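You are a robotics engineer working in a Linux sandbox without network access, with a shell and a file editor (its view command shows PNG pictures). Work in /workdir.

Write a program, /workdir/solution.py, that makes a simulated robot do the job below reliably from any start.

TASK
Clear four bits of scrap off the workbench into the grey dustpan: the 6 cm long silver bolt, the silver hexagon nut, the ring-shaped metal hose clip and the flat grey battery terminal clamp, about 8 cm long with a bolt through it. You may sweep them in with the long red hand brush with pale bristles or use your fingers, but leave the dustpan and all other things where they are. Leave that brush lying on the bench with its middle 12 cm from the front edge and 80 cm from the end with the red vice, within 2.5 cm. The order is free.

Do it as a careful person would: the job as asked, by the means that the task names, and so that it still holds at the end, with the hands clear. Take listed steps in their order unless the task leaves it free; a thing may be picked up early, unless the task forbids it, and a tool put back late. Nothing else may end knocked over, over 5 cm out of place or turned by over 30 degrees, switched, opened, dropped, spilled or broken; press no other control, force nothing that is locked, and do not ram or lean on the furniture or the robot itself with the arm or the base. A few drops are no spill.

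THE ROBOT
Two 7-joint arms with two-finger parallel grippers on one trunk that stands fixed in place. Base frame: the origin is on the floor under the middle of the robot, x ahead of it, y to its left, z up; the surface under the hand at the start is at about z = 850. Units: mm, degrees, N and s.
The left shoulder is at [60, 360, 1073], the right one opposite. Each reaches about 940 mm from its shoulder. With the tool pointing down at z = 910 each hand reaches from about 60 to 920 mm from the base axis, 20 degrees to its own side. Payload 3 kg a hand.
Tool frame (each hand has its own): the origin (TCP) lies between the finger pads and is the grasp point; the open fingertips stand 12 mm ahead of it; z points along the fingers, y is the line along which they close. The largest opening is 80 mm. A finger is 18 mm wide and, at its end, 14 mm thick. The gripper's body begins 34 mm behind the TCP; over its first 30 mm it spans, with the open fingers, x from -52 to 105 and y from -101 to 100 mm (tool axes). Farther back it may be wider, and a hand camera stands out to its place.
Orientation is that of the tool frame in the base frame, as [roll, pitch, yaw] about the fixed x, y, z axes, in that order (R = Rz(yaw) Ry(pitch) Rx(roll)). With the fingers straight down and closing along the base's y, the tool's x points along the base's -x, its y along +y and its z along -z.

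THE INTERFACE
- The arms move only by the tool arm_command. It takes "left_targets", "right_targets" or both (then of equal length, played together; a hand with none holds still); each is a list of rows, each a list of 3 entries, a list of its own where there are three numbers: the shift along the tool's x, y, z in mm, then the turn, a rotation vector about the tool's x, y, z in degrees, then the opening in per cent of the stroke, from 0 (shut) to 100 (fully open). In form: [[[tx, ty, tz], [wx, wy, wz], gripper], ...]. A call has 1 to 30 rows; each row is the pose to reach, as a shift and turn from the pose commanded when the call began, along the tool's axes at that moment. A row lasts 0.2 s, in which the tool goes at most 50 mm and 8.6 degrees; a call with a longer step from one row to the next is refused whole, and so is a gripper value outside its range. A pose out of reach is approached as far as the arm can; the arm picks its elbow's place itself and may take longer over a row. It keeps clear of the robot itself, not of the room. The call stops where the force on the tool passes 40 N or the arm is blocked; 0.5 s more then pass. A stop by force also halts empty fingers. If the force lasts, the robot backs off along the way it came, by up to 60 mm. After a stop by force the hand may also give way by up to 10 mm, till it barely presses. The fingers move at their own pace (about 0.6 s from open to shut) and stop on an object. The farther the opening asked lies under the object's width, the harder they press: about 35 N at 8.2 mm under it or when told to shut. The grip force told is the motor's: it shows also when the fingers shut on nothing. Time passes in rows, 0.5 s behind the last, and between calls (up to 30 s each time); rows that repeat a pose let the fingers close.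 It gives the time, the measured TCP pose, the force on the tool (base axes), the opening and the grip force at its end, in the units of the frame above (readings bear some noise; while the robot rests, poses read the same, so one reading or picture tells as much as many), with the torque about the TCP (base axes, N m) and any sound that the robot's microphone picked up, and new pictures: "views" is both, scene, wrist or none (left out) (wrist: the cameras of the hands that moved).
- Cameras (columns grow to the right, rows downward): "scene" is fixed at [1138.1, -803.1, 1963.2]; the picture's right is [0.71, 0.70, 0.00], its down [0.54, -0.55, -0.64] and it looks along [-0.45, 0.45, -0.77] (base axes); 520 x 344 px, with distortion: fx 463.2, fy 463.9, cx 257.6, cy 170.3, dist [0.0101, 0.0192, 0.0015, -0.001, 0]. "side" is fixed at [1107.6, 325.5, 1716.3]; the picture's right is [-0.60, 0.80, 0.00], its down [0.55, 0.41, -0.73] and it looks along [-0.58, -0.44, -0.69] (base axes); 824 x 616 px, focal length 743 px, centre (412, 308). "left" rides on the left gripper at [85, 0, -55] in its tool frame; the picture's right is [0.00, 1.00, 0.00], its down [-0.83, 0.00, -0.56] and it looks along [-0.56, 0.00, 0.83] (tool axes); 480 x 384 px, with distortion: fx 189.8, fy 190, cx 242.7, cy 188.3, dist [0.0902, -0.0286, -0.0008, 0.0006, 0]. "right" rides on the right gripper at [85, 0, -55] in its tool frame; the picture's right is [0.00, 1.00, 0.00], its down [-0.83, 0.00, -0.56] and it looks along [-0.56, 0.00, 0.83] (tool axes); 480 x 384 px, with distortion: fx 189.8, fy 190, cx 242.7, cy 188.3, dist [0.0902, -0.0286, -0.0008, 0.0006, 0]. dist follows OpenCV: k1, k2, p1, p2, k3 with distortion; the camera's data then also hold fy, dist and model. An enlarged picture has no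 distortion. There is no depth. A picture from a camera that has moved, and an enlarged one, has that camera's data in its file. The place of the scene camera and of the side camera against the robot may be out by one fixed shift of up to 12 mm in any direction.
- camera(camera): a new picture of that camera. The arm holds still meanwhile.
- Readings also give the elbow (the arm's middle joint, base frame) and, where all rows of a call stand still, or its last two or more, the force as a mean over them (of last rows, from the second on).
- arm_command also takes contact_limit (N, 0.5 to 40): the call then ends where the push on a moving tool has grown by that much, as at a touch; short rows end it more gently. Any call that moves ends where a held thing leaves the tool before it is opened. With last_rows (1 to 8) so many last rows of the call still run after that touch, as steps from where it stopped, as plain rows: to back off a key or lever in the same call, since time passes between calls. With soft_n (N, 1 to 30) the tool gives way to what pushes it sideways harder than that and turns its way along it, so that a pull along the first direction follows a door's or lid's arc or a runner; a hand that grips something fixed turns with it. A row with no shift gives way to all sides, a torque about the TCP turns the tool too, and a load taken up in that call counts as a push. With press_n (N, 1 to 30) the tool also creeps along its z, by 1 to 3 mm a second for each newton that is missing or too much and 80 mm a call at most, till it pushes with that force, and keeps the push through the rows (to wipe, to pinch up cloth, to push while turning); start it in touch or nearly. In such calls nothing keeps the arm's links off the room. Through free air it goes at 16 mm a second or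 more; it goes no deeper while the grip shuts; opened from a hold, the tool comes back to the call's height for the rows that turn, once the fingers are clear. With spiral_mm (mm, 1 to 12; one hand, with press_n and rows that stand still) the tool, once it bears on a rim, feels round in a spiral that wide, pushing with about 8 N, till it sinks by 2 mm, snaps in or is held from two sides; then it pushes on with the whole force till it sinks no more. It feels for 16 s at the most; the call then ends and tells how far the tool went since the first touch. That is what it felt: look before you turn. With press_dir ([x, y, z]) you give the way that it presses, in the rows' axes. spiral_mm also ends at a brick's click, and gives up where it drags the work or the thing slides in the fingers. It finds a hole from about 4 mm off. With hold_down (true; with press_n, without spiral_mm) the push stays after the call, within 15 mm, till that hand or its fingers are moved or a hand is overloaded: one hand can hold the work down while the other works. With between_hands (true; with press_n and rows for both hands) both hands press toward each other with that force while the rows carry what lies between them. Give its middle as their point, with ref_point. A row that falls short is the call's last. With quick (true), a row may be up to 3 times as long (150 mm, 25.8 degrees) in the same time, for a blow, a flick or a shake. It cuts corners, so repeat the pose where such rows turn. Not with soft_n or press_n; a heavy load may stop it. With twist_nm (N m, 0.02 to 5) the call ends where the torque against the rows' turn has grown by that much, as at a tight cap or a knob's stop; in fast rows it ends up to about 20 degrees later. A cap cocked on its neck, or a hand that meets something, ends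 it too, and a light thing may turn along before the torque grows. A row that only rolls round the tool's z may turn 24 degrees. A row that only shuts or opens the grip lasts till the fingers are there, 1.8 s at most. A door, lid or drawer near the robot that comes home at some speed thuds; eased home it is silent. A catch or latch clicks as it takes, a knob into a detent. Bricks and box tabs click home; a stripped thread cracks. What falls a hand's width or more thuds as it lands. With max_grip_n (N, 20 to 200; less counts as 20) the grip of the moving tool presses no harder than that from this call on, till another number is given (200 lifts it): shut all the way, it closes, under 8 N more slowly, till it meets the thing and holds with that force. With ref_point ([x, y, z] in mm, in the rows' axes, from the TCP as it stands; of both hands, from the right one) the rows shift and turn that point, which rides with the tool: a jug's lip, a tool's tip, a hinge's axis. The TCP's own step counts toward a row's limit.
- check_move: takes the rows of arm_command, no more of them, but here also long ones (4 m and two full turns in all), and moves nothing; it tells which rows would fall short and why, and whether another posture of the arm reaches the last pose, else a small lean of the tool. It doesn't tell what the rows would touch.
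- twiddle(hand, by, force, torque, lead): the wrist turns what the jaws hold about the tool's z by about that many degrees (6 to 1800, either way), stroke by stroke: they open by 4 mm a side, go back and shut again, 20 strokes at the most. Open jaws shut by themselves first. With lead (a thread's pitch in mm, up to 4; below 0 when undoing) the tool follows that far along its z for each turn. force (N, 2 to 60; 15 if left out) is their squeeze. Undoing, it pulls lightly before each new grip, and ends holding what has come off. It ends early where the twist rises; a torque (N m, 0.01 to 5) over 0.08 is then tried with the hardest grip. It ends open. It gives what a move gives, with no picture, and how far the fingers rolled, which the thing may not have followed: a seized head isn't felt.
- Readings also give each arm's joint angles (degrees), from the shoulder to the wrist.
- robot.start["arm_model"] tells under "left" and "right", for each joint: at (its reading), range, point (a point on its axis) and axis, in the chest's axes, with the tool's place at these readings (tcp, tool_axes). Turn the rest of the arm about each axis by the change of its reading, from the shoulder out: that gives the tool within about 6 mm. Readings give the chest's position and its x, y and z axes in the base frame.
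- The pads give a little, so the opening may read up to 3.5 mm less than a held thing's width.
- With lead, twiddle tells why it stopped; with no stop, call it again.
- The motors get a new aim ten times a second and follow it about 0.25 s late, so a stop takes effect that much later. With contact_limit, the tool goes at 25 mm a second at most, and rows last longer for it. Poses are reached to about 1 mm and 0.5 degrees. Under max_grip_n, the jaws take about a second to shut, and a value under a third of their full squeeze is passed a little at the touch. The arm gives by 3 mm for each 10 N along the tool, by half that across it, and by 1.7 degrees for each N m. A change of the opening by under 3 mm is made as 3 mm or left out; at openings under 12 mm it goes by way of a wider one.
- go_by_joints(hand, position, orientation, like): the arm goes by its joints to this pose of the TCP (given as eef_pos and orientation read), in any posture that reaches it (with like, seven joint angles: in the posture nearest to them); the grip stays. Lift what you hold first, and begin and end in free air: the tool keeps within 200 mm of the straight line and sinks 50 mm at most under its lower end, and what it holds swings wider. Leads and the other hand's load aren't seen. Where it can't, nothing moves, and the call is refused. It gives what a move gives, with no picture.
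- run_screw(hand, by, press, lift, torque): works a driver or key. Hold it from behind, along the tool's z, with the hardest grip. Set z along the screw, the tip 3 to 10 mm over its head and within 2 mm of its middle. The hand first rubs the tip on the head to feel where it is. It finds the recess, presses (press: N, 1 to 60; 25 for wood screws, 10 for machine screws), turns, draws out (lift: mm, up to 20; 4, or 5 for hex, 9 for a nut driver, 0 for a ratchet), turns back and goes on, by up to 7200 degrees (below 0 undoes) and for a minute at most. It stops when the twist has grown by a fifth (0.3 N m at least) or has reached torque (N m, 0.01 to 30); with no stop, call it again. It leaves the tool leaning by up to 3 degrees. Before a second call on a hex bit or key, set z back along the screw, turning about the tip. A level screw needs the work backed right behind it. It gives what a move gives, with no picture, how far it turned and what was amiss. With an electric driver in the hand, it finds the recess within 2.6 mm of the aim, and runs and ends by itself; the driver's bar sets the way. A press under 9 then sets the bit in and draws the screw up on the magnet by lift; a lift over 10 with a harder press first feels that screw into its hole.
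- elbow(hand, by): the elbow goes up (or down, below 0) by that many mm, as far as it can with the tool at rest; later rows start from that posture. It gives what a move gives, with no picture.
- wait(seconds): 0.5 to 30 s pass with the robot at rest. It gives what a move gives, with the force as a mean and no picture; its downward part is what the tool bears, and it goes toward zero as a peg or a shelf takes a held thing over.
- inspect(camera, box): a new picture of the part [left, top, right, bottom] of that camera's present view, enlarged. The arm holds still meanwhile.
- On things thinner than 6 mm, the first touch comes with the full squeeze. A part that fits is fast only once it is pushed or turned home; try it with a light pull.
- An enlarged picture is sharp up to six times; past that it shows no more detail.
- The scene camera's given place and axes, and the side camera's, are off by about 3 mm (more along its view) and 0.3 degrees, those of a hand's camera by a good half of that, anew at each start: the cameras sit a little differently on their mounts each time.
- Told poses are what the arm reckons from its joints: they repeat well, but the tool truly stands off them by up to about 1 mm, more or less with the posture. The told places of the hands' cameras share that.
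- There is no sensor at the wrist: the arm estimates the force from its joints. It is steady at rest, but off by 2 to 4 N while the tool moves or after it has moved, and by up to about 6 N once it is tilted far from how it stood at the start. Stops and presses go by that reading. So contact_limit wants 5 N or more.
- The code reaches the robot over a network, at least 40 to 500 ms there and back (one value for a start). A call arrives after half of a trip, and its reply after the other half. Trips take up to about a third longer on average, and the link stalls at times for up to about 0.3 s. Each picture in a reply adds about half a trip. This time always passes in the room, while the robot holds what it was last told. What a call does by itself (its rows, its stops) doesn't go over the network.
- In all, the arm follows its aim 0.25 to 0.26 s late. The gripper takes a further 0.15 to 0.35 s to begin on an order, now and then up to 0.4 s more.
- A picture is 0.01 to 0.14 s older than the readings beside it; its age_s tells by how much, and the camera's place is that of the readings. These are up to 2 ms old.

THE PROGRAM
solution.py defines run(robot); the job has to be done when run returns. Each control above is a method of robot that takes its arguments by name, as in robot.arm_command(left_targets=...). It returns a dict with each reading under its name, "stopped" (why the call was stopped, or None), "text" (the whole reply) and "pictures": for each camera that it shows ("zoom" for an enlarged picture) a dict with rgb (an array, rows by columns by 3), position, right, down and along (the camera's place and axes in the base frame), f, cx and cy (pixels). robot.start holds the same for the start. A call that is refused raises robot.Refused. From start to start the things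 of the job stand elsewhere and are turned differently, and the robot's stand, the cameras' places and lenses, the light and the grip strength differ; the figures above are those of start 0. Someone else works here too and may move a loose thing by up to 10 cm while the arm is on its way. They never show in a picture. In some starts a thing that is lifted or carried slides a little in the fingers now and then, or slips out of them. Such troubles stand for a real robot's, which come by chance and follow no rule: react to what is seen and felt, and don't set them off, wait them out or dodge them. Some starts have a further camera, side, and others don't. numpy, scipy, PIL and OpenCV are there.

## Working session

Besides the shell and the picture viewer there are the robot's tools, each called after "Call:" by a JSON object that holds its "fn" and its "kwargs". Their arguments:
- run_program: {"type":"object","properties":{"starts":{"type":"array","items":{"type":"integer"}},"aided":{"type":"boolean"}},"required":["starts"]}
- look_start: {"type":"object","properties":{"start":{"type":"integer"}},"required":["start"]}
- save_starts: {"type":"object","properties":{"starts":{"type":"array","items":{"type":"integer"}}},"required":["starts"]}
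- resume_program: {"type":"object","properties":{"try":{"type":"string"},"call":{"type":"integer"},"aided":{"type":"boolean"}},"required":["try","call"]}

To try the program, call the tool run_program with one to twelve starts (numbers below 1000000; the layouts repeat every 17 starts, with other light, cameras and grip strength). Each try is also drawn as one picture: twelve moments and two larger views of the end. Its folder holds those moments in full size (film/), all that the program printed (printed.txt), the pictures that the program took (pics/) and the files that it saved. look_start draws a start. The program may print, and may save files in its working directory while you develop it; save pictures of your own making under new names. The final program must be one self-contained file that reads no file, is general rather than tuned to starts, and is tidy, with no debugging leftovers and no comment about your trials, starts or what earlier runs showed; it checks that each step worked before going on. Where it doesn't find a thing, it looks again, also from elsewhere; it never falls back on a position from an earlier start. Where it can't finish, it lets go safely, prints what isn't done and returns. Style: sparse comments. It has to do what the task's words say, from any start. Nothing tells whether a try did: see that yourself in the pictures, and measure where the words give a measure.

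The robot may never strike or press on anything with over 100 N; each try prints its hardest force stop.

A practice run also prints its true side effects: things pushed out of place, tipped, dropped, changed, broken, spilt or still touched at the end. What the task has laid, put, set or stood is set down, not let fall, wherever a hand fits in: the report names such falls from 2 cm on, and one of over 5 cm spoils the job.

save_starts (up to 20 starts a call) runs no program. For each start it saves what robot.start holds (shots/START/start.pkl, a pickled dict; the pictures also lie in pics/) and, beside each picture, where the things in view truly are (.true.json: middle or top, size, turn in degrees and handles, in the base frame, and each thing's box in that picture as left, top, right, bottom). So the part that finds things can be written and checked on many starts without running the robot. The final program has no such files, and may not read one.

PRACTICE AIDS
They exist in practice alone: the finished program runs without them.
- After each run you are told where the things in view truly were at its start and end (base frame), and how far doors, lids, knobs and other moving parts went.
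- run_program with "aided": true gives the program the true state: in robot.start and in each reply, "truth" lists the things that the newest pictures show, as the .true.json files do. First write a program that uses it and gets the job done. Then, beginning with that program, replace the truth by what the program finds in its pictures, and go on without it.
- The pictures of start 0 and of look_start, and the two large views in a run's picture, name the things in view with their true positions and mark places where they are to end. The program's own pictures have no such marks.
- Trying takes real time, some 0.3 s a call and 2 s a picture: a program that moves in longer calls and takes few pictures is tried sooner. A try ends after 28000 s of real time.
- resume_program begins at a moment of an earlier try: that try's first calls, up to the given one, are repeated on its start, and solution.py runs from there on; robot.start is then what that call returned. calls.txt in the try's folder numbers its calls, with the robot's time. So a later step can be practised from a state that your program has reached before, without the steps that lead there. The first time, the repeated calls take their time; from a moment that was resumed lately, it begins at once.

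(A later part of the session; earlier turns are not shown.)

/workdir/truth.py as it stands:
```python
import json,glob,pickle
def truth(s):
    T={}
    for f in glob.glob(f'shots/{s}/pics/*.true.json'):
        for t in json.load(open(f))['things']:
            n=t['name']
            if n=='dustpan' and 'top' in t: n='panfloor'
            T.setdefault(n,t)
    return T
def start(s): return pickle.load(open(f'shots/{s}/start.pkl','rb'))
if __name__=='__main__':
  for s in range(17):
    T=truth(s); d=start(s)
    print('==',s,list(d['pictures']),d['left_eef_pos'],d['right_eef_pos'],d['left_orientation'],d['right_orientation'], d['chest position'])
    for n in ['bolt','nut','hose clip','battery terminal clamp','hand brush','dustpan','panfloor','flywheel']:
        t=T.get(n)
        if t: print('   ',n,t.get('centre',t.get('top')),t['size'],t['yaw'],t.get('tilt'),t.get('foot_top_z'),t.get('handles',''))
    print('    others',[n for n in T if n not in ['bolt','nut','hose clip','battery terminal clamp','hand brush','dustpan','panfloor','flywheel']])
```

```bash
cd /workdir && cat exp3.py exp2.py devtail.py build.sh rep.py show.py; ls runs | tail -20
```

```text
_dropped = set(); _route = route
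def _carry(self, plan, target, _orig=Job.carry):
    if plan.shape is BRUSH or plan.shape in _dropped: return _orig(self, plan, target)
    _dropped.add(plan.shape)
    arms, grasp, hand = self.arms, plan.grasp, plan.grasp.hand
    rng = np.random.default_rng(int(abs(plan.thing.xy[0]) * 1000))
    start, goal, now = grasp.pose(plan.thing), grasp.pose(target), arms.pose(hand)
    load = (footprint(plan.thing) - start[:3]) @ tool_axes(start)
    margin = 10 + np.hypot(*load[:, :2].T).max() / 5
    points = np.vstack([load, hand_points(grasp.hold.width)])
    poses = route(hand, np.r_[now[:2], start[2], now[3:]], goal, points, margin, plan.obstacles, self.front)
    pan = self.things[PAN]
    d = np.array([Obstacles([pan], []).gaps(p[None, :3])[0].min() for p in poses])
    w = np.exp(-np.abs(d - 10) / 25) + 0.03; w[0] = 0
    k = rng.choice(len(poses), p=w / w.sum())
    arms.move(hand, raised(poses[0], now[2]), step=10); arms.move(hand, *poses[1:k + 1], step=35)
    _log('DROP', plan.shape.name, 'pan', pan.to_own(poses[k][:2]).round(), 'height', round(poses[k][2] - start[2]))
    arms.grip(hand, min(80, grasp.hold.width + 25))
    return False
Job.carry = _carry
_work = Job.work
def work(self):
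    a = self.arms
    self.measure_bench()
    self.find(PAN, BRUSH)
    b = self.things[BRUSH]; hand = hand_for(b.xy)
    sgn = np.sign((self.front + 150 - b.xy[0]) * b.frame()[0, 1])
    s, e = b.to_base([40, -45 * sgn]), b.to_base([40, -8 * sgn])
    a.travel(hand, np.r_[s, HOVER, 90, 0], 0)
    a.lower(hand, np.r_[s, 914, 90, 0]); a.lower(hand, np.r_[e, 914, 90, 0]); a.rise(hand)
    _work(self)
Job.work = work


# ---- development logger (not part of the final program)
import pickle as _pk, time as _time
def _log(*a):
    with open('log.txt', 'a') as f: print(*a, file=f)
_T = {}; _PICS = []
_NAMES = {'hand brush': 'brush'}
def _truth(r):
    for t in r.get('truth', []):
        n = _NAMES.get(t['name'], t['name'])
        if n in ('bolt', 'nut', 'hose clip', 'battery terminal clamp', 'brush', 'dustpan') and 'centre' in t:
            new = np.array([*t['centre'][:2], t['foot_top_z'][0], t['yaw'], t['foot_top_z'][1]])
            if n == 'hose clip': new[:2] += turn(new[3]) @ [0, 4]
            if n in _T and np.abs(new - _T[n]).max() > 2.5: _log('      TRUTH', n, _T[n].round().tolist(), '->', new.round().tolist(), 'tilt', t['tilt'])
            _T[n] = new
class _Proxy:
    def __init__(s, r): s.r = r; s.start = r.start; s.Refused = r.Refused; _truth(r.start)
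    def __getattr__(s, n):
        def f(**k):
            r = getattr(s.r, n)(**k); _truth(r)
            if n == 'arm_command':
                h = 'left' if 'left_targets' in k else 'right'
                extra = [l for l in r['text'].split('\n') if not l.startswith(('t:', 'left', 'right', 'chest'))]
                _log('   ', r['t'], h[0], len(k[h + '_targets']), 'g' if 'contact_limit' in k else '', np.round(r[h + '_eef_pos']).astype(int).tolist(), np.round(r[h + '_orientation']).astype(int).tolist(), 'w', r[h + '_width'], r[h + '_grip_force'], 'F', r[h + '_force'], ('STOP ' + r['stopped']) if r['stopped'] else '', ('X ' + str(extra)) if extra and not r['stopped'] else '')
            else:
                for p in r['pictures'].values(): _PICS.append(dict(p, truth={k: v.copy() for k, v in _T.items()}))
            return r
        return f
def _wrap(cls, name, before=None, after=None):
    orig = getattr(cls, name)
    def f(s, *a, **k):
        if before: before(s, *a, **k)
        r = orig(s, *a, **k)
        if after: after(s, r, *a, **k)
        return r
    setattr(cls, name, f)
def _looked(s, fits, spot, half, shapes, height):
    if fits: _PICS[-1].update(spot=spot, half=half, base=s.surface(shapes[0], spot), shapes=[x.name for x in shapes], front=s.front, fits=[(f.shape.name, f.score, f.xy, f.yaw, f.side) for f in fits])
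    def one(f):
        t = _T.get(f.shape.name); hit = f.score >= 1
        there = t is not None and (np.abs(t[:2] - spot) < half).all()
        if not hit and not there: return f'{f.shape.name.split()[-1]} {f.score:.2f}'
        e = f' e{distance(t, f.xy):.1f}' if t is not None else ''
        tag = ' FALSE' if hit and t is not None and distance(t, f.xy) > 12 else ' MISS' if not hit else ''
        return f'[{f.shape.name.split()[-1]} {f.score:.2f} {f.xy.round().astype(int).tolist()} {f.yaw:.0f}{"F" if f.side < 0 or f.shape is BRUSH.toppled else ""}{e}{tag}]'
    _log('  look', len(_PICS) - 1, np.round(spot).astype(int).tolist(), height, *map(one, fits))
_wrap(Job, 'look', after=_looked)
_wrap(Job, 'find', before=lambda s, *w: _log(' find', [x.name for x in w]), after=lambda s, r, *w: r or _log(' NOTFOUND', [x.name for x in w if x in s.missing]))
_wrap(Job, 'measure_bench', after=lambda s, r: _log('bench', s.front, s.brush_goal))
_wrap(Job, 'shift', before=lambda s, p: _log('SHIFT', p.thing.shape.name, 'cost %.1f' % p.cost, p.grasp.hand, p.grasp.hold.point, p.grasp.hold.direction, 'pitch', p.grasp.pitch, 'h', p.grasp.height, 'skew', p.grasp.skew, p.grasp.pose(p.thing, p.grasp.skew).round().tolist(), '-> pan', s.things[PAN].to_own(p.target.xy).round().tolist(), p.grasp.pose(p.target).round().tolist()))
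_wrap(Job, 'pick', after=lambda s, r, *a: r or _log('PICKFAIL'))
_wrap(Job, 'clutter', after=lambda s, r, xy, measure: measure and len(r) > 2 and (_log('  relief', len(r)), _PICS[-1].update(relief=r, at=xy)))
_run = run
def run(robot):
    try: _run(_Proxy(robot))
    finally:
        _log('cpu', _time.process_time())
        _pk.dump(dict(pics=_PICS, truth=_T), open('data.pkl', 'wb'))
#!/bin/bash
cd /workdir; cat p1.py p2.py p3.py > core.py; cp core.py solution.py
[ "$1" = dev ] && cat devtail.py >> solution.py
python -c "import solution"
import sys,glob,re,pickle,numpy as np
from core import turn
for d in sorted(glob.glob(f'runs/{sys.argv[1]}_start*'),key=lambda d:int(d.split('start')[-1])):
    try: L=open(d+'/log.txt').read().split('\n')
    except FileNotFoundError: print(d,'no log'); continue
    ev=[]
    for l in L:
        if l.startswith('SHIFT'):
            m=re.match(r'SHIFT .*?(\w+) cost (\S+) (\w).* pitch (\S+)',l); ev.append(f'{m[1]}/{m[3]}:{float(m[2]):.0f}'+(f'p{m[4]}' if m[4]!='0' else ''))
        elif l.startswith('DROP'): ev.append('DROP'+l[l.index(' pan')+4:].replace('.','').replace('height ','h'))
        elif 'PICKFAIL' in l: ev.append('FAIL')
        elif 'NOTFOUND' in l: ev.append(l.strip())
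        elif 'STOP' in l and 'as much as was asked' in l and not re.search(r' w (\S+) 0\.\d F',l): pass
        elif 'STOP' in l: ev.append('slip' if 'left the tool' in l else 'touch' if 'as much as was asked' in l else 'STOP!')
        elif 'FALSE' in l or 'MISS' in l:
            ev+= [f"<{l.split()[1]} {m[0]} {m[1]} {m[2]}>" for m in re.findall(r'\[(\w+) (\S+) \[[^\]]*\][^\]]*? (FALSE|MISS)\]',l)]
    D=pickle.load(open(d+'/data.pkl','rb')); T=D['truth']
    print(d.split('start')[-1],'looks',len(D['pics']),' '.join(ev),L[-2][:7])
import sys,pickle,glob,cv2,numpy as np; from mont import mont
import p1
def show(run,idx,out='pics/show.png',cols=3,scale=1.0):
    D=pickle.load(open(glob.glob(f'runs/{run}*')[0]+'/data.pkl','rb'))['pics']; ims=[]
    for i in idx:
        p=D[i]; im=np.ascontiguousarray(p['rgb'][:,:,::-1])
        ims.append(im)
    mont(ims,out,cols,scale,[f'{run} {i}' for i in idx])
if __name__=='__main__': show(sys.argv[1],[int(a) for a in sys.argv[2:]])
010_start14
010_start4
010_start7
010_start9
011_start12
011_start8
012_start10
012_start11
012_start13
012_start2
012_start4
012_start5
012_start6
012_start7
013_start0
013_start14
013_start15
013_start16
013_start3
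013_start8
```

```bash
cd /workdir && ls runs/013_start16 && cut -c1-200 runs/013_start16/log.txt | sed -n 1,400p | grep -v "^ *look" | head -150
```

```text
calls.txt
data.pkl
film
film.png
log.txt
pics
printed.txt
solution.py
    2.8 r 11  [430, -561, 1180] [180, 0, 180] w 80.1 0.1 F [-0.1, -0.1, -0.6]  
    6.4 l 14  [558, 621, 1185] [-180, -15, 180] w 80.1 0.0 F [1.3, -0.2, -0.4]  
bench 411 [531 114]
 find ['dustpan', 'brush']
    8.9 l 7  [430, 479, 1179] [180, 0, 180] w 80.1 0.0 F [1.1, 0.6, 0.6]  
    12.2 r 12  [628, -250, 1165] [-180, -15, 180] w 80.1 0.1 F [0.6, 0.5, 0.5]  
    19.1 r 12  [431, -561, 1180] [180, 0, -180] w 80.1 0.1 F [0.7, -0.1, 0.8]  
    21.7 l 10  [630, 251, 1166] [180, -15, -180] w 80.1 0.0 F [0.9, -0.3, -0.8]  
 find ['nut', 'hose clip', 'bolt', 'battery terminal clamp']
    26.6 l 10  [429, 479, 1179] [180, 0, -180] w 80.1 0.0 F [0.3, -0.3, -0.7]  
    30.6 r 16  [660, -81, 1113] [-180, -15, 180] w 80.1 0.2 F [0.8, -0.2, 2.0]  
    34.6 r 6  [540, -80, 1116] [-180, -15, -180] w 80.1 0.2 F [-0.1, 1.1, 1.0]  
    38.4 r 7  [723, -110, 1129] [180, -4, -180] w 80.1 0.0 F [1.5, -0.7, 0.9]  
    42.1 r 5  [763, -154, 1040] [-180, -4, 180] w 80.1 0.0 F [-0.5, -0.8, 0.6]  
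    44.0 r 5  [757, -60, 1046] [180, 0, 180] w 80.1 0.0 F [-0.5, 0.7, 0.8]  
    49.0 r 18  [431, -560, 1182] [-180, 0, 180] w 80.1 0.0 F [0.1, -0.1, 1.2]  
    52.4 l 14  [658, 79, 1115] [-180, -15, 180] w 80.1 0.1 F [0.0, 0.8, -1.8]  
    56.0 l 5  [539, 80, 1115] [-180, -15, -180] w 80.1 0.2 F [1.3, 0.4, -1.0]  
    59.9 l 7  [723, 110, 1130] [180, -4, -180] w 80.1 0.0 F [0.8, 0.4, -0.9]  
    64.6 l 14  [431, 480, 1179] [-180, 0, 180] w 80.1 0.1 F [1.1, 0.8, -0.8]  
    67.7 r 12  [658, -240, 1114] [180, -15, -180] w 80.1 0.0 F [-0.1, 1.5, 0.8]  
    70.7 r 5  [538, -240, 1116] [180, -15, -180] w 80.1 0.0 F [1.5, 0.5, 1.0]  
    74.1 r 8  [740, -250, 1125] [180, -7, -180] w 80.1 0.1 F [0.6, 0.4, 1.9]  
    77.2 r 6  [782, -131, 1146] [-180, 7, 180] w 80.1 0.0 F [-0.9, 0.5, 0.6]  
    80.4 r 6  [798, -259, 1142] [180, 5, -180] w 80.1 0.1 F [-0.8, 1.2, 1.5]  
    90.7 r 4  [792, -314, 1093] [180, -1, -180] w 80.1 0.1 F [0.0, 0.8, 1.0]  
    92.4 r 4  [742, -282, 1094] [-180, -1, -180] w 80.1 0.1 F [0.2, 1.8, 1.3]  
    94.1 r 4  [742, -344, 1093] [180, -1, 180] w 80.1 0.2 F [1.9, 1.1, 1.5]  
  relief 194
 find ['battery terminal clamp']
    96.8 r 4  [770, -314, 1136] [180, 2, -180] w 80.1 0.1 F [0.4, 0.3, 0.0]  
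SHIFT battery terminal clamp cost 7.0 right (24, -2) 82 pitch 15 h 2.5 skew 0 [779.0, -331.0, 869.0, -105.0, 15.0] -> pan [48.0, -64.0] [501.0, -335.0, 870.0, -83.0, 15.0]
    108.3 r 19  [778, -332, 966] [180, -15, 75] w 32.5 0.1 F [0.3, -0.3, 0.3]  
    113.0 r 20 g [779, -332, 870] [180, -15, 76] w 32.5 0.1 F [-0.2, 0.3, 2.0]  
      TRUTH battery terminal clamp [782.0, -308.0, 853.0, -98.0, 866.0] -> [785.0, -307.0, 853.0, -100.0, 866.0] tilt 1
    114.7 r 3  [779, -332, 870] [180, -15, 76] w 12.2 42.8 F [-0.7, 0.3, 2.5]  
      TRUTH battery terminal clamp [785.0, -307.0, 853.0, -100.0, 866.0] -> [785.0, -307.0, 873.0, -100.0, 887.0] tilt 1
    119.2 r 3  [779, -331, 891] [180, -15, 76] w 12.2 43.6 F [-1.4, 1.1, 0.5]  
      TRUTH battery terminal clamp [785.0, -307.0, 873.0, -100.0, 887.0] -> [726.0, -309.0, 922.0, -100.0, 935.0] tilt 0
    120.5 r 3  [720, -333, 939] [-180, -15, 75] w 12.2 42.9 F [-0.2, 0.9, 1.1]  
DROP battery terminal clamp pan [ 70. 159.] height 69
      TRUTH battery terminal clamp [726.0, -309.0, 922.0, -100.0, 935.0] -> [726.0, -309.0, 850.0, -100.0, 863.0] tilt 0
    122.1 r 3  [720, -334, 939] [-180, -15, 75] w 37.4 0.0 F [-0.5, 0.8, 1.9]  
    123.2 r 2  [720, -333, 965] [180, -15, 75] w 37.4 0.0 F [-0.4, 0.8, 0.0]  
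 find ['dustpan']
    127.5 r 18  [629, -263, 1165] [180, -15, -180] w 79.4 0.1 F [2.1, 2.8, 2.0]  
 find ['battery terminal clamp']
    131.5 r 6  [744, -313, 1125] [-180, -7, -180] w 79.4 0.1 F [1.7, 1.1, 1.2]  
    141.7 r 4  [758, -313, 1087] [180, -6, 180] w 79.4 0.1 F [-0.3, 1.6, 2.2]  
    143.4 r 4  [707, -282, 1087] [180, -6, 180] w 79.4 0.0 F [1.3, 1.5, 0.5]  
    145.1 r 4  [707, -343, 1087] [180, -6, 180] w 79.4 0.1 F [0.2, 1.2, 0.8]  
  relief 111
 find ['battery terminal clamp']
    147.8 r 4  [757, -312, 1126] [-180, -7, 180] w 79.4 0.0 F [0.2, 1.0, 0.4]  
SHIFT battery terminal clamp cost 14.5 right (24, -2) 82 pitch 15 h 2.5 skew 0 [723.0, -332.0, 869.0, -106.0, 15.0] -> pan [48.0, -64.0] [501.0, -336.0, 870.0, -83.0, 15.0]
    157.0 r 19  [722, -332, 965] [-180, -15, 74] w 33.2 0.0 F [0.1, 1.3, 0.9]  
    161.6 r 20 g [722, -332, 870] [180, -15, 74] w 33.2 0.2 F [-1.1, 0.3, 0.2]  
      TRUTH battery terminal clamp [726.0, -309.0, 850.0, -100.0, 863.0] -> [729.0, -309.0, 850.0, -100.0, 863.0] tilt 0
    163.3 r 3  [722, -332, 870] [180, -15, 74] w 12.9 43.1 F [-1.2, 0.3, 0.1]  
      TRUTH battery terminal clamp [729.0, -309.0, 850.0, -100.0, 863.0] -> [729.0, -309.0, 900.0, -100.0, 913.0] tilt 0
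    167.2 r 6  [722, -332, 920] [180, -15, 74] w 12.9 43.2 F [0.2, 0.4, 0.6]  
      TRUTH battery terminal clamp [729.0, -309.0, 900.0, -100.0, 913.0] -> [498.0, -312.0, 871.0, -77.0, 884.0] tilt 0
    170.3 r 12  [501, -335, 891] [180, -15, 97] w 12.9 43.5 F [-0.2, 0.2, 0.4]  
      TRUTH battery terminal clamp [498.0, -312.0, 871.0, -77.0, 884.0] -> [498.0, -313.0, 854.0, -77.0, 867.0] tilt 0
    172.1 r 5 g [501, -336, 874] [-180, -15, 97] w 12.9 43.1 F [-1.0, 0.2, -0.7] STOP stopped in row 5 (right hand): the force on the tool changed by as much as was asked; the commanded pose now lies 
      TRUTH battery terminal clamp [498.0, -313.0, 854.0, -77.0, 867.0] -> [497.0, -312.0, 861.0, -77.0, 875.0] tilt 1
    173.5 r 3  [500, -336, 881] [180, -15, 97] w 12.9 43.1 F [0.4, 0.1, -1.4]  
      TRUTH battery terminal clamp [497.0, -312.0, 861.0, -77.0, 875.0] -> [499.0, -312.0, 854.0, -78.0, 867.0] tilt 0
    175.0 r 3 g [502, -336, 874] [-180, -15, 97] w 12.9 43.1 F [-1.2, 1.9, 0.2] STOP stopped in row 3 (right hand): the force on the tool changed by as much as was asked; the commanded pose now lies o
    176.6 r 3  [501, -336, 874] [-180, -15, 97] w 25.9 0.1 F [-0.4, 1.5, 0.2]  
    178.1 r 4  [501, -336, 965] [-180, -15, 97] w 25.9 0.0 F [-0.3, 2.4, 0.7]  
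 find ['dustpan']
    181.7 r 15  [629, -264, 1164] [180, -15, -180] w 80.1 0.0 F [0.4, 0.7, 0.1]  
 find ['battery terminal clamp']
    185.6 r 5  [564, -312, 1115] [180, -15, 180] w 80.1 0.1 F [-0.5, 1.3, -0.1]  
 find ['bolt']
    196.0 r 10  [639, -25, 1119] [-180, -11, 180] w 80.1 0.1 F [0.3, 2.4, 0.5]  
SHIFT bolt cost 7.8 right (-6, 0) 90 pitch 0 h 1.5 skew -20 [590.0, -6.0, 864.0, 36.0, 0.0] -> pan [64.0, 80.0] [640.0, -333.0, 867.0, -90.0, 0.0]
    200.8 r 9  [590, -6, 966] [180, 0, -144] w 39.9 0.0 F [-0.7, 1.0, 0.0]  
    205.8 r 21 g [591, -6, 863] [180, 0, -144] w 39.9 0.1 F [-0.6, 0.5, 1.1]  
      TRUTH bolt [586.0, -10.0, 850.0, -125.0, 867.0] -> [586.0, -9.0, 850.0, -146.0, 868.0] tilt 1
    207.6 r 3  [591, -6, 863] [180, 0, -144] w 8.4 42.6 F [-0.7, 0.7, 0.8]  
      TRUTH bolt [586.0, -9.0, 850.0, -146.0, 868.0] -> [586.0, -9.0, 867.0, -146.0, 884.0] tilt 1
    209.4 r 2  [590, -6, 880] [180, 0, -144] w 8.4 43.5 F [-0.5, 1.2, 0.1]  
      TRUTH bolt [586.0, -9.0, 867.0, -146.0, 884.0] -> [637.0, -206.0, 918.0, 139.0, 935.0] tilt 1
    214.8 r 24  [640, -210, 931] [-180, 0, 140] w 8.8 42.8 F [0.0, 0.6, 0.5]  
      TRUTH bolt [637.0, -206.0, 918.0, 139.0, 935.0] -> [638.0, -241.0, 917.0, 125.0, 935.0] tilt 1
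    216.3 r 4  [641, -246, 930] [-180, 0, 126] w 8.8 43.0 F [-0.1, -0.1, 0.3]  
DROP bolt pan [-17.  80.] height 67
      TRUTH bolt [638.0, -241.0, 917.0, 125.0, 935.0] -> [670.0, -239.0, 851.0, 58.0, 910.0] tilt 100
    218.0 r 3  [641, -246, 930] [-180, 0, 126] w 33.6 0.0 F [0.2, -0.2, 0.5]  
    219.2 r 2  [640, -246, 965] [180, 0, 126] w 33.6 0.1 F [-0.5, 0.8, 2.3]  
 find ['dustpan']
    222.2 r 12  [628, -263, 1165] [180, -15, 180] w 79.4 0.0 F [1.5, -0.1, 0.8]  
 find ['bolt']
    226.0 r 5  [708, -240, 1114] [180, -15, -180] w 79.4 0.2 F [0.3, 1.3, 2.6]  
    228.1 r 4  [659, -240, 1115] [-180, -15, 180] w 79.4 0.1 F [1.2, 2.3, -0.6]  
    230.3 r 5  [740, -249, 1126] [-180, -7, -180] w 79.4 0.1 F [-0.9, 1.8, 0.3]  
    232.8 r 7  [659, -400, 1114] [180, -15, -180] w 79.4 0.1 F [0.8, 0.2, 2.2]  
    236.1 r 10  [659, -80, 1113] [-180, -15, 180] w 79.4 0.1 F [0.8, 1.0, 1.5]  
    238.8 r 8  [539, -241, 1116] [180, -15, 180] w 79.4 0.1 F [0.9, 1.9, 1.2]  
    242.8 r 9  [740, -396, 1125] [-180, -7, -180] w 79.4 0.0 F [1.1, 1.6, 1.0]  
    246.1 r 10  [722, -110, 1131] [180, -3, -180] w 79.4 0.0 F [1.9, 1.6, 0.6]  
    248.8 r 7  [797, -259, 1143] [180, 5, -180] w 79.4 0.0 F [-0.5, 2.0, 0.1]  
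    251.9 r 10  [539, -400, 1114] [180, -15, 180] w 79.4 0.0 F [0.8, 1.7, 1.1]  
    255.4 r 10  [539, -79, 1115] [-180, -15, -180] w 79.4 0.1 F [1.0, -0.9, 1.5]  
    259.2 r 13  [795, -395, 1143] [180, 5, 180] w 79.4 0.0 F [0.0, 1.0, 2.0]  
    262.3 r 9  [782, -131, 1147] [-180, 8, 180] w 79.4 0.2 F [-0.1, -0.7, 0.9]  
    266.4 r 14  [660, -561, 1114] [180, -15, -180] w 79.4 0.1 F [0.9, 1.1, 1.4]  
    268.5 r 5  [742, -545, 1125] [180, -7, -180] w 79.4 0.1 F [0.8, 0.5, 0.5]  
    271.4 r 8  [538, -559, 1115] [-180, -15, 180] w 79.4 0.1 F [1.3, 0.9, 1.2]  
    274.6 r 9  [778, -523, 1148] [180, 8, 180] w 79.4 0.0 F [1.4, 1.0, 0.4]  
    278.2 r 11  [430, -561, 1179] [-180, 0, 180] w 79.4 0.0 F [0.6, 0.8, -0.2]  
    281.8 l 14  [658, 80, 1114] [180, -15, -180] w 80.1 0.1 F [1.1, 0.6, -0.5]  
    283.8 l 4  [724, 110, 1130] [-180, -4, 180] w 80.1 0.1 F [0.8, 0.6, 0.7]  
    286.4 l 7  [539, 79, 1114] [180, -15, -180] w 80.1 0.1 F [0.8, -0.3, 0.2]  
    290.0 l 9  [782, 132, 1146] [-180, 8, 180] w 80.1 0.0 F [0.7, 0.3, -1.2]  
    294.5 l 15  [430, 479, 1182] [180, 0, -180] w 80.1 0.0 F [1.1, -0.6, -1.3]  
    297.1 r 9  [644, -705, 1119] [180, -11, -180] w 79.4 0.0 F [0.6, 1.3, 2.1]  
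    299.0 r 4  [708, -671, 1135] [180, -1, -180] w 79.4 0.0 F [0.2, 0.0, 1.5]  
    301.7 r 7  [538, -720, 1115] [180, -15, 180] w 79.4 0.0 F [0.9, -0.7, 0.3]  
    304.7 r 9  [766, -646, 1151] [-180, 10, 180] w 79.4 0.0 F [-1.4, -0.2, 0.5]  
    308.0 r 11  [429, -562, 1180] [-180, 0, -180] w 79.4 0.1 F [0.7, 1.3, 0.0]  
    311.0 l 11  [659, 240, 1113] [180, -15, 180] w 80.1 0.1 F [-0.2, 0.8, -0.1]  
    313.1 l 5  [740, 249, 1125] [180, -7, -180] w 80.1 0.1 F [-0.2, 0.0, -1.0]  
    315.9 l 8  [538, 240, 1116] [180, -15, 180] w 80.1 0.1 F [2.1, -0.1, -0.7]  
    319.0 l 9  [797, 260, 1142] [180, 5, 180] w 80.1 0.2 F [0.9, 0.6, -0.3]  
    321.6 l 7  [658, 400, 1114] [-180, -15, -180] w 80.1 0.0 F [0.1, 0.7, -0.4]  
    323.8 l 5  [740, 396, 1125] [180, -7, 180] w 80.1 0.0 F [1.9, 0.3, -0.5]  
    326.7 l 8  [538, 401, 1115] [-180, -15, -180] w 80.1 0.0 F [0.8, 0.3, -1.2]  
    329.8 l 9  [796, 392, 1142] [-180, 5, 180] w 80.1 0.1 F [0.4, 1.8, -0.5]  
    332.5 l 8  [659, 561, 1116] [-180, -15, 180] w 80.1 0.0 F [1.8, 0.2, -0.4]  
    334.7 l 5  [740, 545, 1124] [180, -7, -180] w 80.1 0.1 F [-0.3, 1.5, -1.0]  
    337.5 l 8  [539, 560, 1116] [180, -15, 180] w 80.1 0.1 F [1.9, 0.1, 0.0]  
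    340.7 l 9  [778, 523, 1146] [-180, 8, -180] w 80.1 0.1 F [0.1, 1.1, -0.2]  
    343.6 l 8  [642, 707, 1120] [180, -11, 180] w 80.1 0.0 F [0.3, 0.2, -1.0]  
    345.7 l 4  [708, 671, 1134] [-180, -1, 180] w 80.1 0.0 F [0.3, 0.9, 0.1]  
    348.3 l 7  [539, 721, 1116] [180, -15, 180] w 80.1 0.0 F [1.6, 0.9, -0.1]  
    351.3 l 9  [766, 646, 1150] [180, 10, -180] w 80.1 0.1 F [-0.1, 0.9, 0.0]  
    355.1 l 12  [430, 480, 1178] [-180, 0, -180] w 80.1 0.1 F [0.7, 1.8, -0.1]  
    358.3 r 12  [720, -320, 1066] [-180, -15, 180] w 79.4 0.1 F [1.1, 2.6, 2.0]  
    360.8 r 7  [718, -160, 1065] [180, -15, 180] w 79.4 0.2 F [0.8, -0.1, 0.8]  
    363.5 r 7  [599, -321, 1065] [180, -15, -180] w 79.4 0.0 F [1.5, 1.1, 1.5]  
 find ['nut']
    371.8 r 10  [431, -560, 1180] [-180, 0, -180] w 79.4 0.0 F [-0.9, -0.2, 0.7]  
    375.4 l 14  [613, 45, 1114] [180, -15, 180] w 80.1 0.1 F [0.6, 0.2, 0.0]  
SHIFT nut cost 3.4 right (0, 0) 30 pitch 0 h 1.5 skew 0 [546.0, 45.0, 864.0, -15.0, 0.0] -> pan [80.0, 80.0] [641.0, -344.0, 867.0, 0.0, 0.0]
    381.6 l 14  [430, 480, 1178] [-180, 0, 180] w 80.1 0.0 F [0.4, 0.8, 0.0]  
    386.1 r 19  [548, 45, 967] [180, 0, 165] w 38.8 0.1 F [0.4, 1.8, 1.6]  
    391.0 r 21 g [547, 44, 864] [180, 0, 165] w 38.8 0.1 F [0.4, 0.1, 2.0]  
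```

```bash
cd /workdir && grep -v "^ *look" runs/013_start16/log.txt | cut -c1-170 | awk 'NR>150' | grep -E "SHIFT|TRUTH|FAIL|DROP|STOP|NOTFOUND" | head -50
```

```text
      TRUTH nut [545.0, 45.0, 850.0, -134.0, 858.0] -> [545.0, 45.0, 862.0, -134.0, 870.0] tilt 1
      TRUTH nut [545.0, 45.0, 862.0, -134.0, 870.0] -> [639.0, -184.0, 911.0, -125.0, 919.0] tilt 1
DROP nut pan [-80.  80.] height 61
      TRUTH nut [639.0, -184.0, 911.0, -125.0, 919.0] -> [639.0, -184.0, 850.0, -125.0, 858.0] tilt 0
SHIFT hose clip cost 10.3 right (0, 0) -30 pitch -15 h 1.5 skew 0 [464.0, 159.0, 865.0, 84.0, -15.0] -> pan [64.0, 64.0] [624.0, -327.0, 869.0, 45.0, -15.0]
      TRUTH hose clip [464.0, 161.0, 850.0, -155.0, 863.0] -> [465.0, 161.0, 872.0, -155.0, 885.0] tilt 0
      TRUTH hose clip [465.0, 161.0, 872.0, -155.0, 885.0] -> [613.0, -286.0, 909.0, 170.0, 922.0] tilt 1
      TRUTH hose clip [613.0, -286.0, 909.0, 170.0, 922.0] -> [620.0, -307.0, 886.0, 168.0, 900.0] tilt 1
DROP hose clip pan [45. 58.] height 36
      TRUTH hose clip [620.0, -307.0, 886.0, 168.0, 900.0] -> [620.0, -307.0, 853.0, 168.0, 866.0] tilt 1
SHIFT brush cost 3.2 left (40, 0) 90 pitch 0 h 37 skew 0 [526.0, 276.0, 899.0, -90.0, 0.0] -> pan [-378.0, -30.0] [531.0, 74.0, 899.0, -90.0, 0.0]
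      TRUTH brush [526.0, 319.0, 850.0, -90.0, 928.0] -> [526.0, 319.0, 857.0, -90.0, 935.0] tilt 0
      TRUTH brush [526.0, 319.0, 857.0, -90.0, 935.0] -> [531.0, 116.0, 858.0, -90.0, 937.0] tilt 0
      TRUTH brush [531.0, 116.0, 858.0, -90.0, 937.0] -> [532.0, 117.0, 850.0, -90.0, 928.0] tilt 0
SHIFT nut cost 40.1 right (0, 0) 90 pitch 0 h 1.5 skew 0 [640.0, -184.0, 864.0, -5.0, 0.0] -> pan [80.0, 32.0] [592.0, -344.0, 867.0, 75.0, 0.0]
    506.4 r 21 g [641, -183, 892] [-180, 0, 175] w 38.5 0.1 F [0.9, 0.1, 1.7] STOP stopped in row 18 (right hand): the force on the tool changed by as much as was asked; 
PICKFAIL
SHIFT nut cost 42.5 right (0, 0) 90 pitch 0 h 1.5 skew 0 [640.0, -184.0, 864.0, 55.0, 0.0] -> pan [80.0, 32.0] [592.0, -345.0, 867.0, 75.0, 0.0]
      TRUTH bolt [670.0, -240.0, 851.0, 58.0, 910.0] -> [666.0, -246.0, 850.0, 59.0, 906.0] tilt 114
      TRUTH hose clip [620.0, -308.0, 853.0, 168.0, 866.0] -> [619.0, -310.0, 855.0, 167.0, 869.0] tilt 2
      TRUTH battery terminal clamp [498.0, -313.0, 853.0, -78.0, 867.0] -> [497.0, -314.0, 855.0, -78.0, 871.0] tilt 2
      TRUTH dustpan [560.0, -263.0, 850.0, -90.0, 914.0] -> [559.0, -264.0, 847.0, -90.0, 919.0] tilt 1
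    527.7 r 21 g [641, -182, 872] [179, 0, -126] w 38.1 0.0 F [1.1, 1.3, 4.6] STOP stopped in row 21 (right hand): the force on the tool changed by as much as was asked; 
PICKFAIL
      TRUTH hose clip [619.0, -310.0, 855.0, 167.0, 869.0] -> [619.0, -310.0, 853.0, 168.0, 866.0] tilt 1
      TRUTH battery terminal clamp [497.0, -314.0, 855.0, -78.0, 871.0] -> [497.0, -315.0, 853.0, -78.0, 867.0] tilt 0
      TRUTH dustpan [559.0, -264.0, 847.0, -90.0, 919.0] -> [559.0, -265.0, 850.0, -90.0, 914.0] tilt 0
SHIFT nut cost 40.4 right (0, 0) 150 pitch 15 h 1.5 skew -20 [641.0, -184.0, 865.0, 35.0, 15.0] -> pan [80.0, 32.0] [591.0, -347.0, 869.0, 59.0, 15.0]
    547.8 r 20 g [641, -184, 908] [-180, -15, -145] w 48.6 0.1 F [0.6, 1.4, 3.5] STOP stopped in row 14 (right hand): the force on the tool changed by as much as was aske
PICKFAIL
SHIFT nut cost 42.0 right (0, 0) 30 pitch 0 h 1.5 skew 20 [641.0, -184.0, 864.0, -45.0, 0.0] -> pan [80.0, 64.0] [623.0, -347.0, 867.0, -76.0, 0.0]
      TRUTH bolt [666.0, -246.0, 849.0, 59.0, 906.0] -> [666.0, -250.0, 849.0, 59.0, 903.0] tilt 116
    568.7 r 21 g [641, -184, 884] [-180, 0, 135] w 48.6 0.0 F [-0.2, 1.2, 1.6] STOP stopped in row 19 (right hand): the force on the tool changed by as much as was asked;
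PICKFAIL
SHIFT nut cost 36.5 right (0, 0) 90 pitch 15 h 1.5 skew -20 [640.0, -184.0, 865.0, 35.0, 15.0] -> pan [80.0, -80.0] [478.0, -347.0, 869.0, 14.0, 15.0]
      TRUTH bolt [666.0, -250.0, 849.0, 59.0, 903.0] -> [663.0, -258.0, 843.0, 61.0, 875.0] tilt 119
    589.3 r 21 g [641, -184, 879] [-180, -15, -146] w 48.6 0.2 F [0.1, 2.6, 0.8] STOP stopped in row 20 (right hand): the force on the tool changed by as much as was aske
PICKFAIL
SHIFT nut cost 39.5 right (0, 0) 30 pitch 15 h 1.5 skew 0 [640.0, -184.0, 865.0, -5.0, 15.0] -> pan [80.0, -80.0] [478.0, -348.0, 869.0, 14.0, 15.0]
    610.0 r 21 g [640, -183, 884] [-180, -15, 175] w 38.1 0.1 F [0.6, 0.9, 0.3] STOP stopped in row 19 (right hand): the force on the tool changed by as much as was asked
PICKFAIL
SHIFT nut cost 40.0 right (0, 0) 150 pitch 15 h 1.5 skew -20 [641.0, -184.0, 865.0, 35.0, 15.0] -> pan [80.0, 48.0] [605.0, -351.0, 869.0, 59.0, 15.0]
      TRUTH nut [640.0, -185.0, 850.0, -127.0, 858.0] -> [640.0, -185.0, 895.0, -127.0, 903.0] tilt 0
      TRUTH nut [640.0, -185.0, 895.0, -127.0, 903.0] -> [605.0, -352.0, 868.0, -103.0, 876.0] tilt 1
      TRUTH nut [605.0, -352.0, 868.0, -103.0, 876.0] -> [605.0, -352.0, 854.0, -103.0, 863.0] tilt 0
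SHIFT bolt cost 35.9 right (-6, 0) 90 pitch 0 h 1.5 skew 35 [661.0, -264.0, 867.0, 99.0, 0.0] -> pan [30.0, 0.0] [557.0, -306.0, 867.0, 73.0, 0.0]
      TRUTH bolt [663.0, -260.0, 843.0, 60.0, 875.0] -> [659.0, -264.0, 844.0, 95.0, 876.0] tilt 112
      TRUTH nut [605.0, -352.0, 854.0, -103.0, 862.0] -> [637.0, -384.0, 854.0, -78.0, 862.0] tilt 0
      TRUTH hose clip [619.0, -315.0, 853.0, 166.0, 866.0] -> [618.0, -330.0, 853.0, -177.0, 866.0] tilt 0
      TRUTH battery terminal clamp [496.0, -318.0, 853.0, -79.0, 867.0] -> [499.0, -364.0, 853.0, -61.0, 867.0] tilt 0
```

```bash
cd /workdir && grep -v "^ *look" runs/013_start16/log.txt | cut -c1-150 | grep -E "SHIFT|TRUTH (dustpan|bolt)|FAIL" | sed -n '32,75p'
```

```text
      TRUTH dustpan [559.0, -269.0, 850.0, -92.0, 914.0] -> [552.0, -303.0, 850.0, -77.0, 914.0] tilt 0
PICKFAIL
SHIFT bolt cost 24.0 right (-6, 0) 90 pitch 0 h 1.5 skew 20 [657.0, -252.0, 867.0, -62.0, 0.0] -> pan [80.0, -64.0] [502.0, -397.0, 867.0, 13.0, 0.0]
      TRUTH bolt [659.0, -264.0, 843.0, 94.0, 876.0] -> [663.0, -265.0, 843.0, 113.0, 876.0] tilt 116
      TRUTH dustpan [552.0, -302.0, 850.0, -77.0, 914.0] -> [573.0, -335.0, 850.0, -58.0, 914.0] tilt 0
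      TRUTH bolt [663.0, -265.0, 843.0, 113.0, 876.0] -> [663.0, -266.0, 888.0, 112.0, 921.0] tilt 120
      TRUTH dustpan [573.0, -335.0, 850.0, -58.0, 914.0] -> [571.0, -336.0, 850.0, -59.0, 961.0] tilt 10
      TRUTH bolt [663.0, -266.0, 888.0, 112.0, 921.0] -> [517.0, -396.0, 859.0, -173.0, 893.0] tilt 143
      TRUTH dustpan [571.0, -336.0, 850.0, -59.0, 961.0] -> [555.0, -505.0, 850.0, 13.0, 935.0] tilt 3
      TRUTH bolt [517.0, -396.0, 859.0, -173.0, 893.0] -> [517.0, -396.0, 842.0, -173.0, 876.0] tilt 147
      TRUTH dustpan [555.0, -505.0, 850.0, 13.0, 935.0] -> [554.0, -504.0, 850.0, 13.0, 914.0] tilt 0
      TRUTH bolt [517.0, -396.0, 842.0, -173.0, 876.0] -> [517.0, -400.0, 842.0, -178.0, 875.0] tilt 119
SHIFT nut cost 10.8 right (0, 0) 90 pitch 15 h 1.5 skew 0 [641.0, -411.0, 869.0, 17.0, 15.0] -> pan [10.0, -16.0] [566.0, -518.0, 869.0, 12.0, 15.0]
SHIFT bolt cost 24.4 right (-6, 0) 90 pitch 0 h 1.5 skew 20 [506.0, -403.0, 867.0, 27.0, 0.0] -> pan [64.0, 0.0] [612.0, -495.0, 867.0, 43.0, 0.0]
      TRUTH bolt [517.0, -399.0, 842.0, -178.0, 875.0] -> [519.0, -398.0, 843.0, -162.0, 875.0] tilt 118
      TRUTH dustpan [554.0, -504.0, 850.0, 13.0, 914.0] -> [582.0, -494.0, 850.0, 27.0, 914.0] tilt 0
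PICKFAIL
SHIFT bolt cost 25.2 right (8, 0) 90 pitch 0 h 1.5 skew 0 [522.0, -400.0, 867.0, 26.0, 0.0] -> pan [80.0, 64.0] [631.0, -406.0, 867.0, -33.0, 0.0]
      TRUTH bolt [519.0, -399.0, 842.0, -161.0, 875.0] -> [521.0, -402.0, 844.0, -161.0, 876.0] tilt 111
      TRUTH dustpan [582.0, -494.0, 850.0, 27.0, 914.0] -> [584.0, -498.0, 850.0, 27.0, 914.0] tilt 0
PICKFAIL
SHIFT bolt cost 27.0 right (-6, 0) 90 pitch 0 h 1.5 skew 35 [527.0, -402.0, 867.0, 58.0, 0.0] -> pan [80.0, 64.0] [631.0, -409.0, 867.0, -33.0, 0.0]
      TRUTH bolt [521.0, -403.0, 844.0, -162.0, 876.0] -> [525.0, -405.0, 848.0, -143.0, 875.0] tilt 89
      TRUTH dustpan [584.0, -498.0, 850.0, 27.0, 914.0] -> [616.0, -477.0, 850.0, 45.0, 914.0] tilt 0
PICKFAIL
SHIFT bolt cost 23.9 right (-6, 0) 90 pitch 0 h 1.5 skew 0 [532.0, -403.0, 867.0, 41.0, 0.0] -> pan [64.0, 80.0] [609.0, -371.0, 867.0, 45.0, 0.0]
      TRUTH bolt [526.0, -405.0, 847.0, -143.0, 874.0] -> [528.0, -408.0, 847.0, -143.0, 874.0] tilt 89
      TRUTH dustpan [616.0, -477.0, 850.0, 45.0, 914.0] -> [618.0, -480.0, 850.0, 45.0, 914.0] tilt 0
      TRUTH bolt [528.0, -408.0, 847.0, -143.0, 874.0] -> [532.0, -411.0, 846.0, -146.0, 875.0] tilt 60
PICKFAIL
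SHIFT bolt cost 25.5 right (0, 0) 0 pitch 0 h 1.5 skew 0 [529.0, -418.0, 867.0, -54.0, 0.0] -> pan [64.0, 48.0] [630.0, -402.0, 867.0, -0.0, 0.0]
      TRUTH bolt [532.0, -411.0, 846.0, -146.0, 875.0] -> [528.0, -412.0, 848.0, -147.0, 875.0] tilt 60
      TRUTH dustpan [618.0, -480.0, 850.0, 45.0, 914.0] -> [616.0, -485.0, 850.0, 44.0, 914.0] tilt 0
      TRUTH bolt [528.0, -412.0, 848.0, -147.0, 875.0] -> [528.0, -412.0, 897.0, -149.0, 925.0] tilt 59
      TRUTH dustpan [616.0, -485.0, 850.0, 44.0, 914.0] -> [615.0, -489.0, 850.0, 42.0, 966.0] tilt 11
      TRUTH bolt [528.0, -412.0, 897.0, -149.0, 925.0] -> [610.0, -410.0, 866.0, -121.0, 892.0] tilt 58
      TRUTH dustpan [615.0, -489.0, 850.0, 42.0, 966.0] -> [720.0, -436.0, 860.0, 70.0, 934.0] tilt 2
      TRUTH bolt [611.0, -409.0, 867.0, -120.0, 894.0] -> [534.0, -399.0, 844.0, 177.0, 875.0] tilt 121
      TRUTH dustpan [722.0, -435.0, 859.0, 70.0, 934.0] -> [621.0, -378.0, 848.0, 86.0, 917.0] tilt 1
```

```bash
cd /workdir && cat plantest.py layouts.py | head -90; ls -la pics/plan.png
```

```text
import os; os.environ['OMP_NUM_THREADS']='1'; os.environ['OPENBLAS_NUM_THREADS']='1'
import sys,time,pickle; from layouts import *; from mont import mont
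from multiprocessing import Pool
class R: start={}
D=pickle.load(open('runs/011_start8/data.pkl','rb'))['pics']; i=[i for i,p in enumerate(D) if 'relief' in p][0]
PTS=tall_points(D[i-2:i+1],D[i]['at'],150)-[*D[i]['at'],0]
def draw(im,t,col,f):
    for x0,x1,y0,y1,_ in t.shape.blocks:
        P=t.to_base([[x0,y0],[x1,y0],[x1,y1],[x0,y1]]); cv2.polylines(im,[px(P,f)],True,col,1)
def px(P,f): return np.c_[(560-P[:,1])*.4,(f+430-P[:,0])*.4].round().astype(np.int32)
def one(s):
    L=layout(s); j=Job(R); j.things=L; j.missing=set(); f=j.front=L[CLAMP].xy[0]-372; j.brush_goal=np.array([f+120,L[CLAMP].xy[1]+428]); out=[]
    im=np.full((190,490,3),255,'u1')
    for x in (0,290): im[int((430-x)*.4)]=200
    for t in L.values(): draw(im,t,(170,170,170),f)
    for _ in range(8):
        plans=[j.plan(sh,j.clutter(L[sh].xy,False)) for sh in (*SCRAP,BRUSH) if j.to_do(sh)]
        p=min(filter(None,plans),key=lambda plan: plan.cost + 20 * (plan.shape is BRUSH),default=None)
        if not p: break
        if p.shape is CLAMP and j.behind_strip(p.thing.xy): p=j.plan(CLAMP,j.clutter(p.thing.xy,False)+[b for b in columns(PTS+[*p.thing.xy,0]) if j.behind_strip(b)])
        g=p.grasp; t=p.thing; O=p.obstacles
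        c=(O.clearance(carried(hand_points(g.opening),g.pose(t,g.skew))),O.clearance(carried(hand_points(g.release),g.pose(p.target))),O.clearance(footprint(p.target)))
        start,goal=g.pose(t),g.pose(p.target); load=(footprint(t)-start[:3])@tool_axes(start); t0=time.time()
        P=route(g.hand,g.pose(t,g.skew),goal,np.vstack([load,hand_points(g.hold.width)]),8 if p.shape is BRUSH else 10+np.hypot(*load[:,:2].T).max()/5,O,f)
        out.append(f"{t.shape.name.split()[-1]}/{g.hand[0]} p{g.pitch}s{g.skew} c{p.cost:.0f} "+','.join('%.0f'%min(v,99) for v in c)+f' ^{P[:,2].max()-start[2]:.0f}'+(f' t{time.time()-t0:.0f}' if time.time()-t0>4 else ''))
        for a,z in zip(px(P,f),P[:,2]-start[2]): cv2.circle(im,tuple(map(int,a)),1,(0,160,0) if z<30 else (0,0,255),-1)
        j.things[p.shape]=p.target; draw(im,p.target,(255,0,0),f)
    return im,out
if __name__=='__main__':
    t0=time.time(); Rr=Pool(2).map(one,range(17))
    for s,(im,o) in enumerate(Rr): print(s,' | '.join(o))
    mont([r[0] for r in Rr],'pics/plan.png',3,1.0,list(range(17))); print(time.time()-t0)
import numpy as np, json
from truth import truth
from core import *
def layout(s):
    T=truth(s); c=T['battery terminal clamp']['centre'] if 'battery terminal clamp' in T else None
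    out={}
    for sh,n in ((NUT,'nut'),(CLIP,'hose clip'),(BOLT,'bolt'),(CLAMP,'battery terminal clamp'),(BRUSH,'hand brush'),(PAN,'dustpan')):
        t=T.get(n)
        if t is None and sh is PAN:
            t=T['panfloor']; out[sh]=Thing(sh,np.array(t['top'][:2])-turn(t['yaw'])@[38,0],t['yaw']); continue
        if t is None: continue
        out[sh]=Thing(sh,np.array(t['centre'][:2])+(turn(t['yaw'])@[0,4] if sh is CLIP else 0),t['yaw'],t['foot_top_z'][0])
    return out
if __name__=='__main__':
    for s in range(17):
        L=layout(s); f=L[CLAMP].xy[0]-372 if CLAMP in L else np.nan
        print(s,f,{sh.name[-5:]:(round(t.xy[0]-f) if f==f else 0,round(t.xy[1]),round(t.yaw)) for sh,t in L.items()})
-rw-r--r-- 1 agent agent 93224 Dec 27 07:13 pics/plan.png
```

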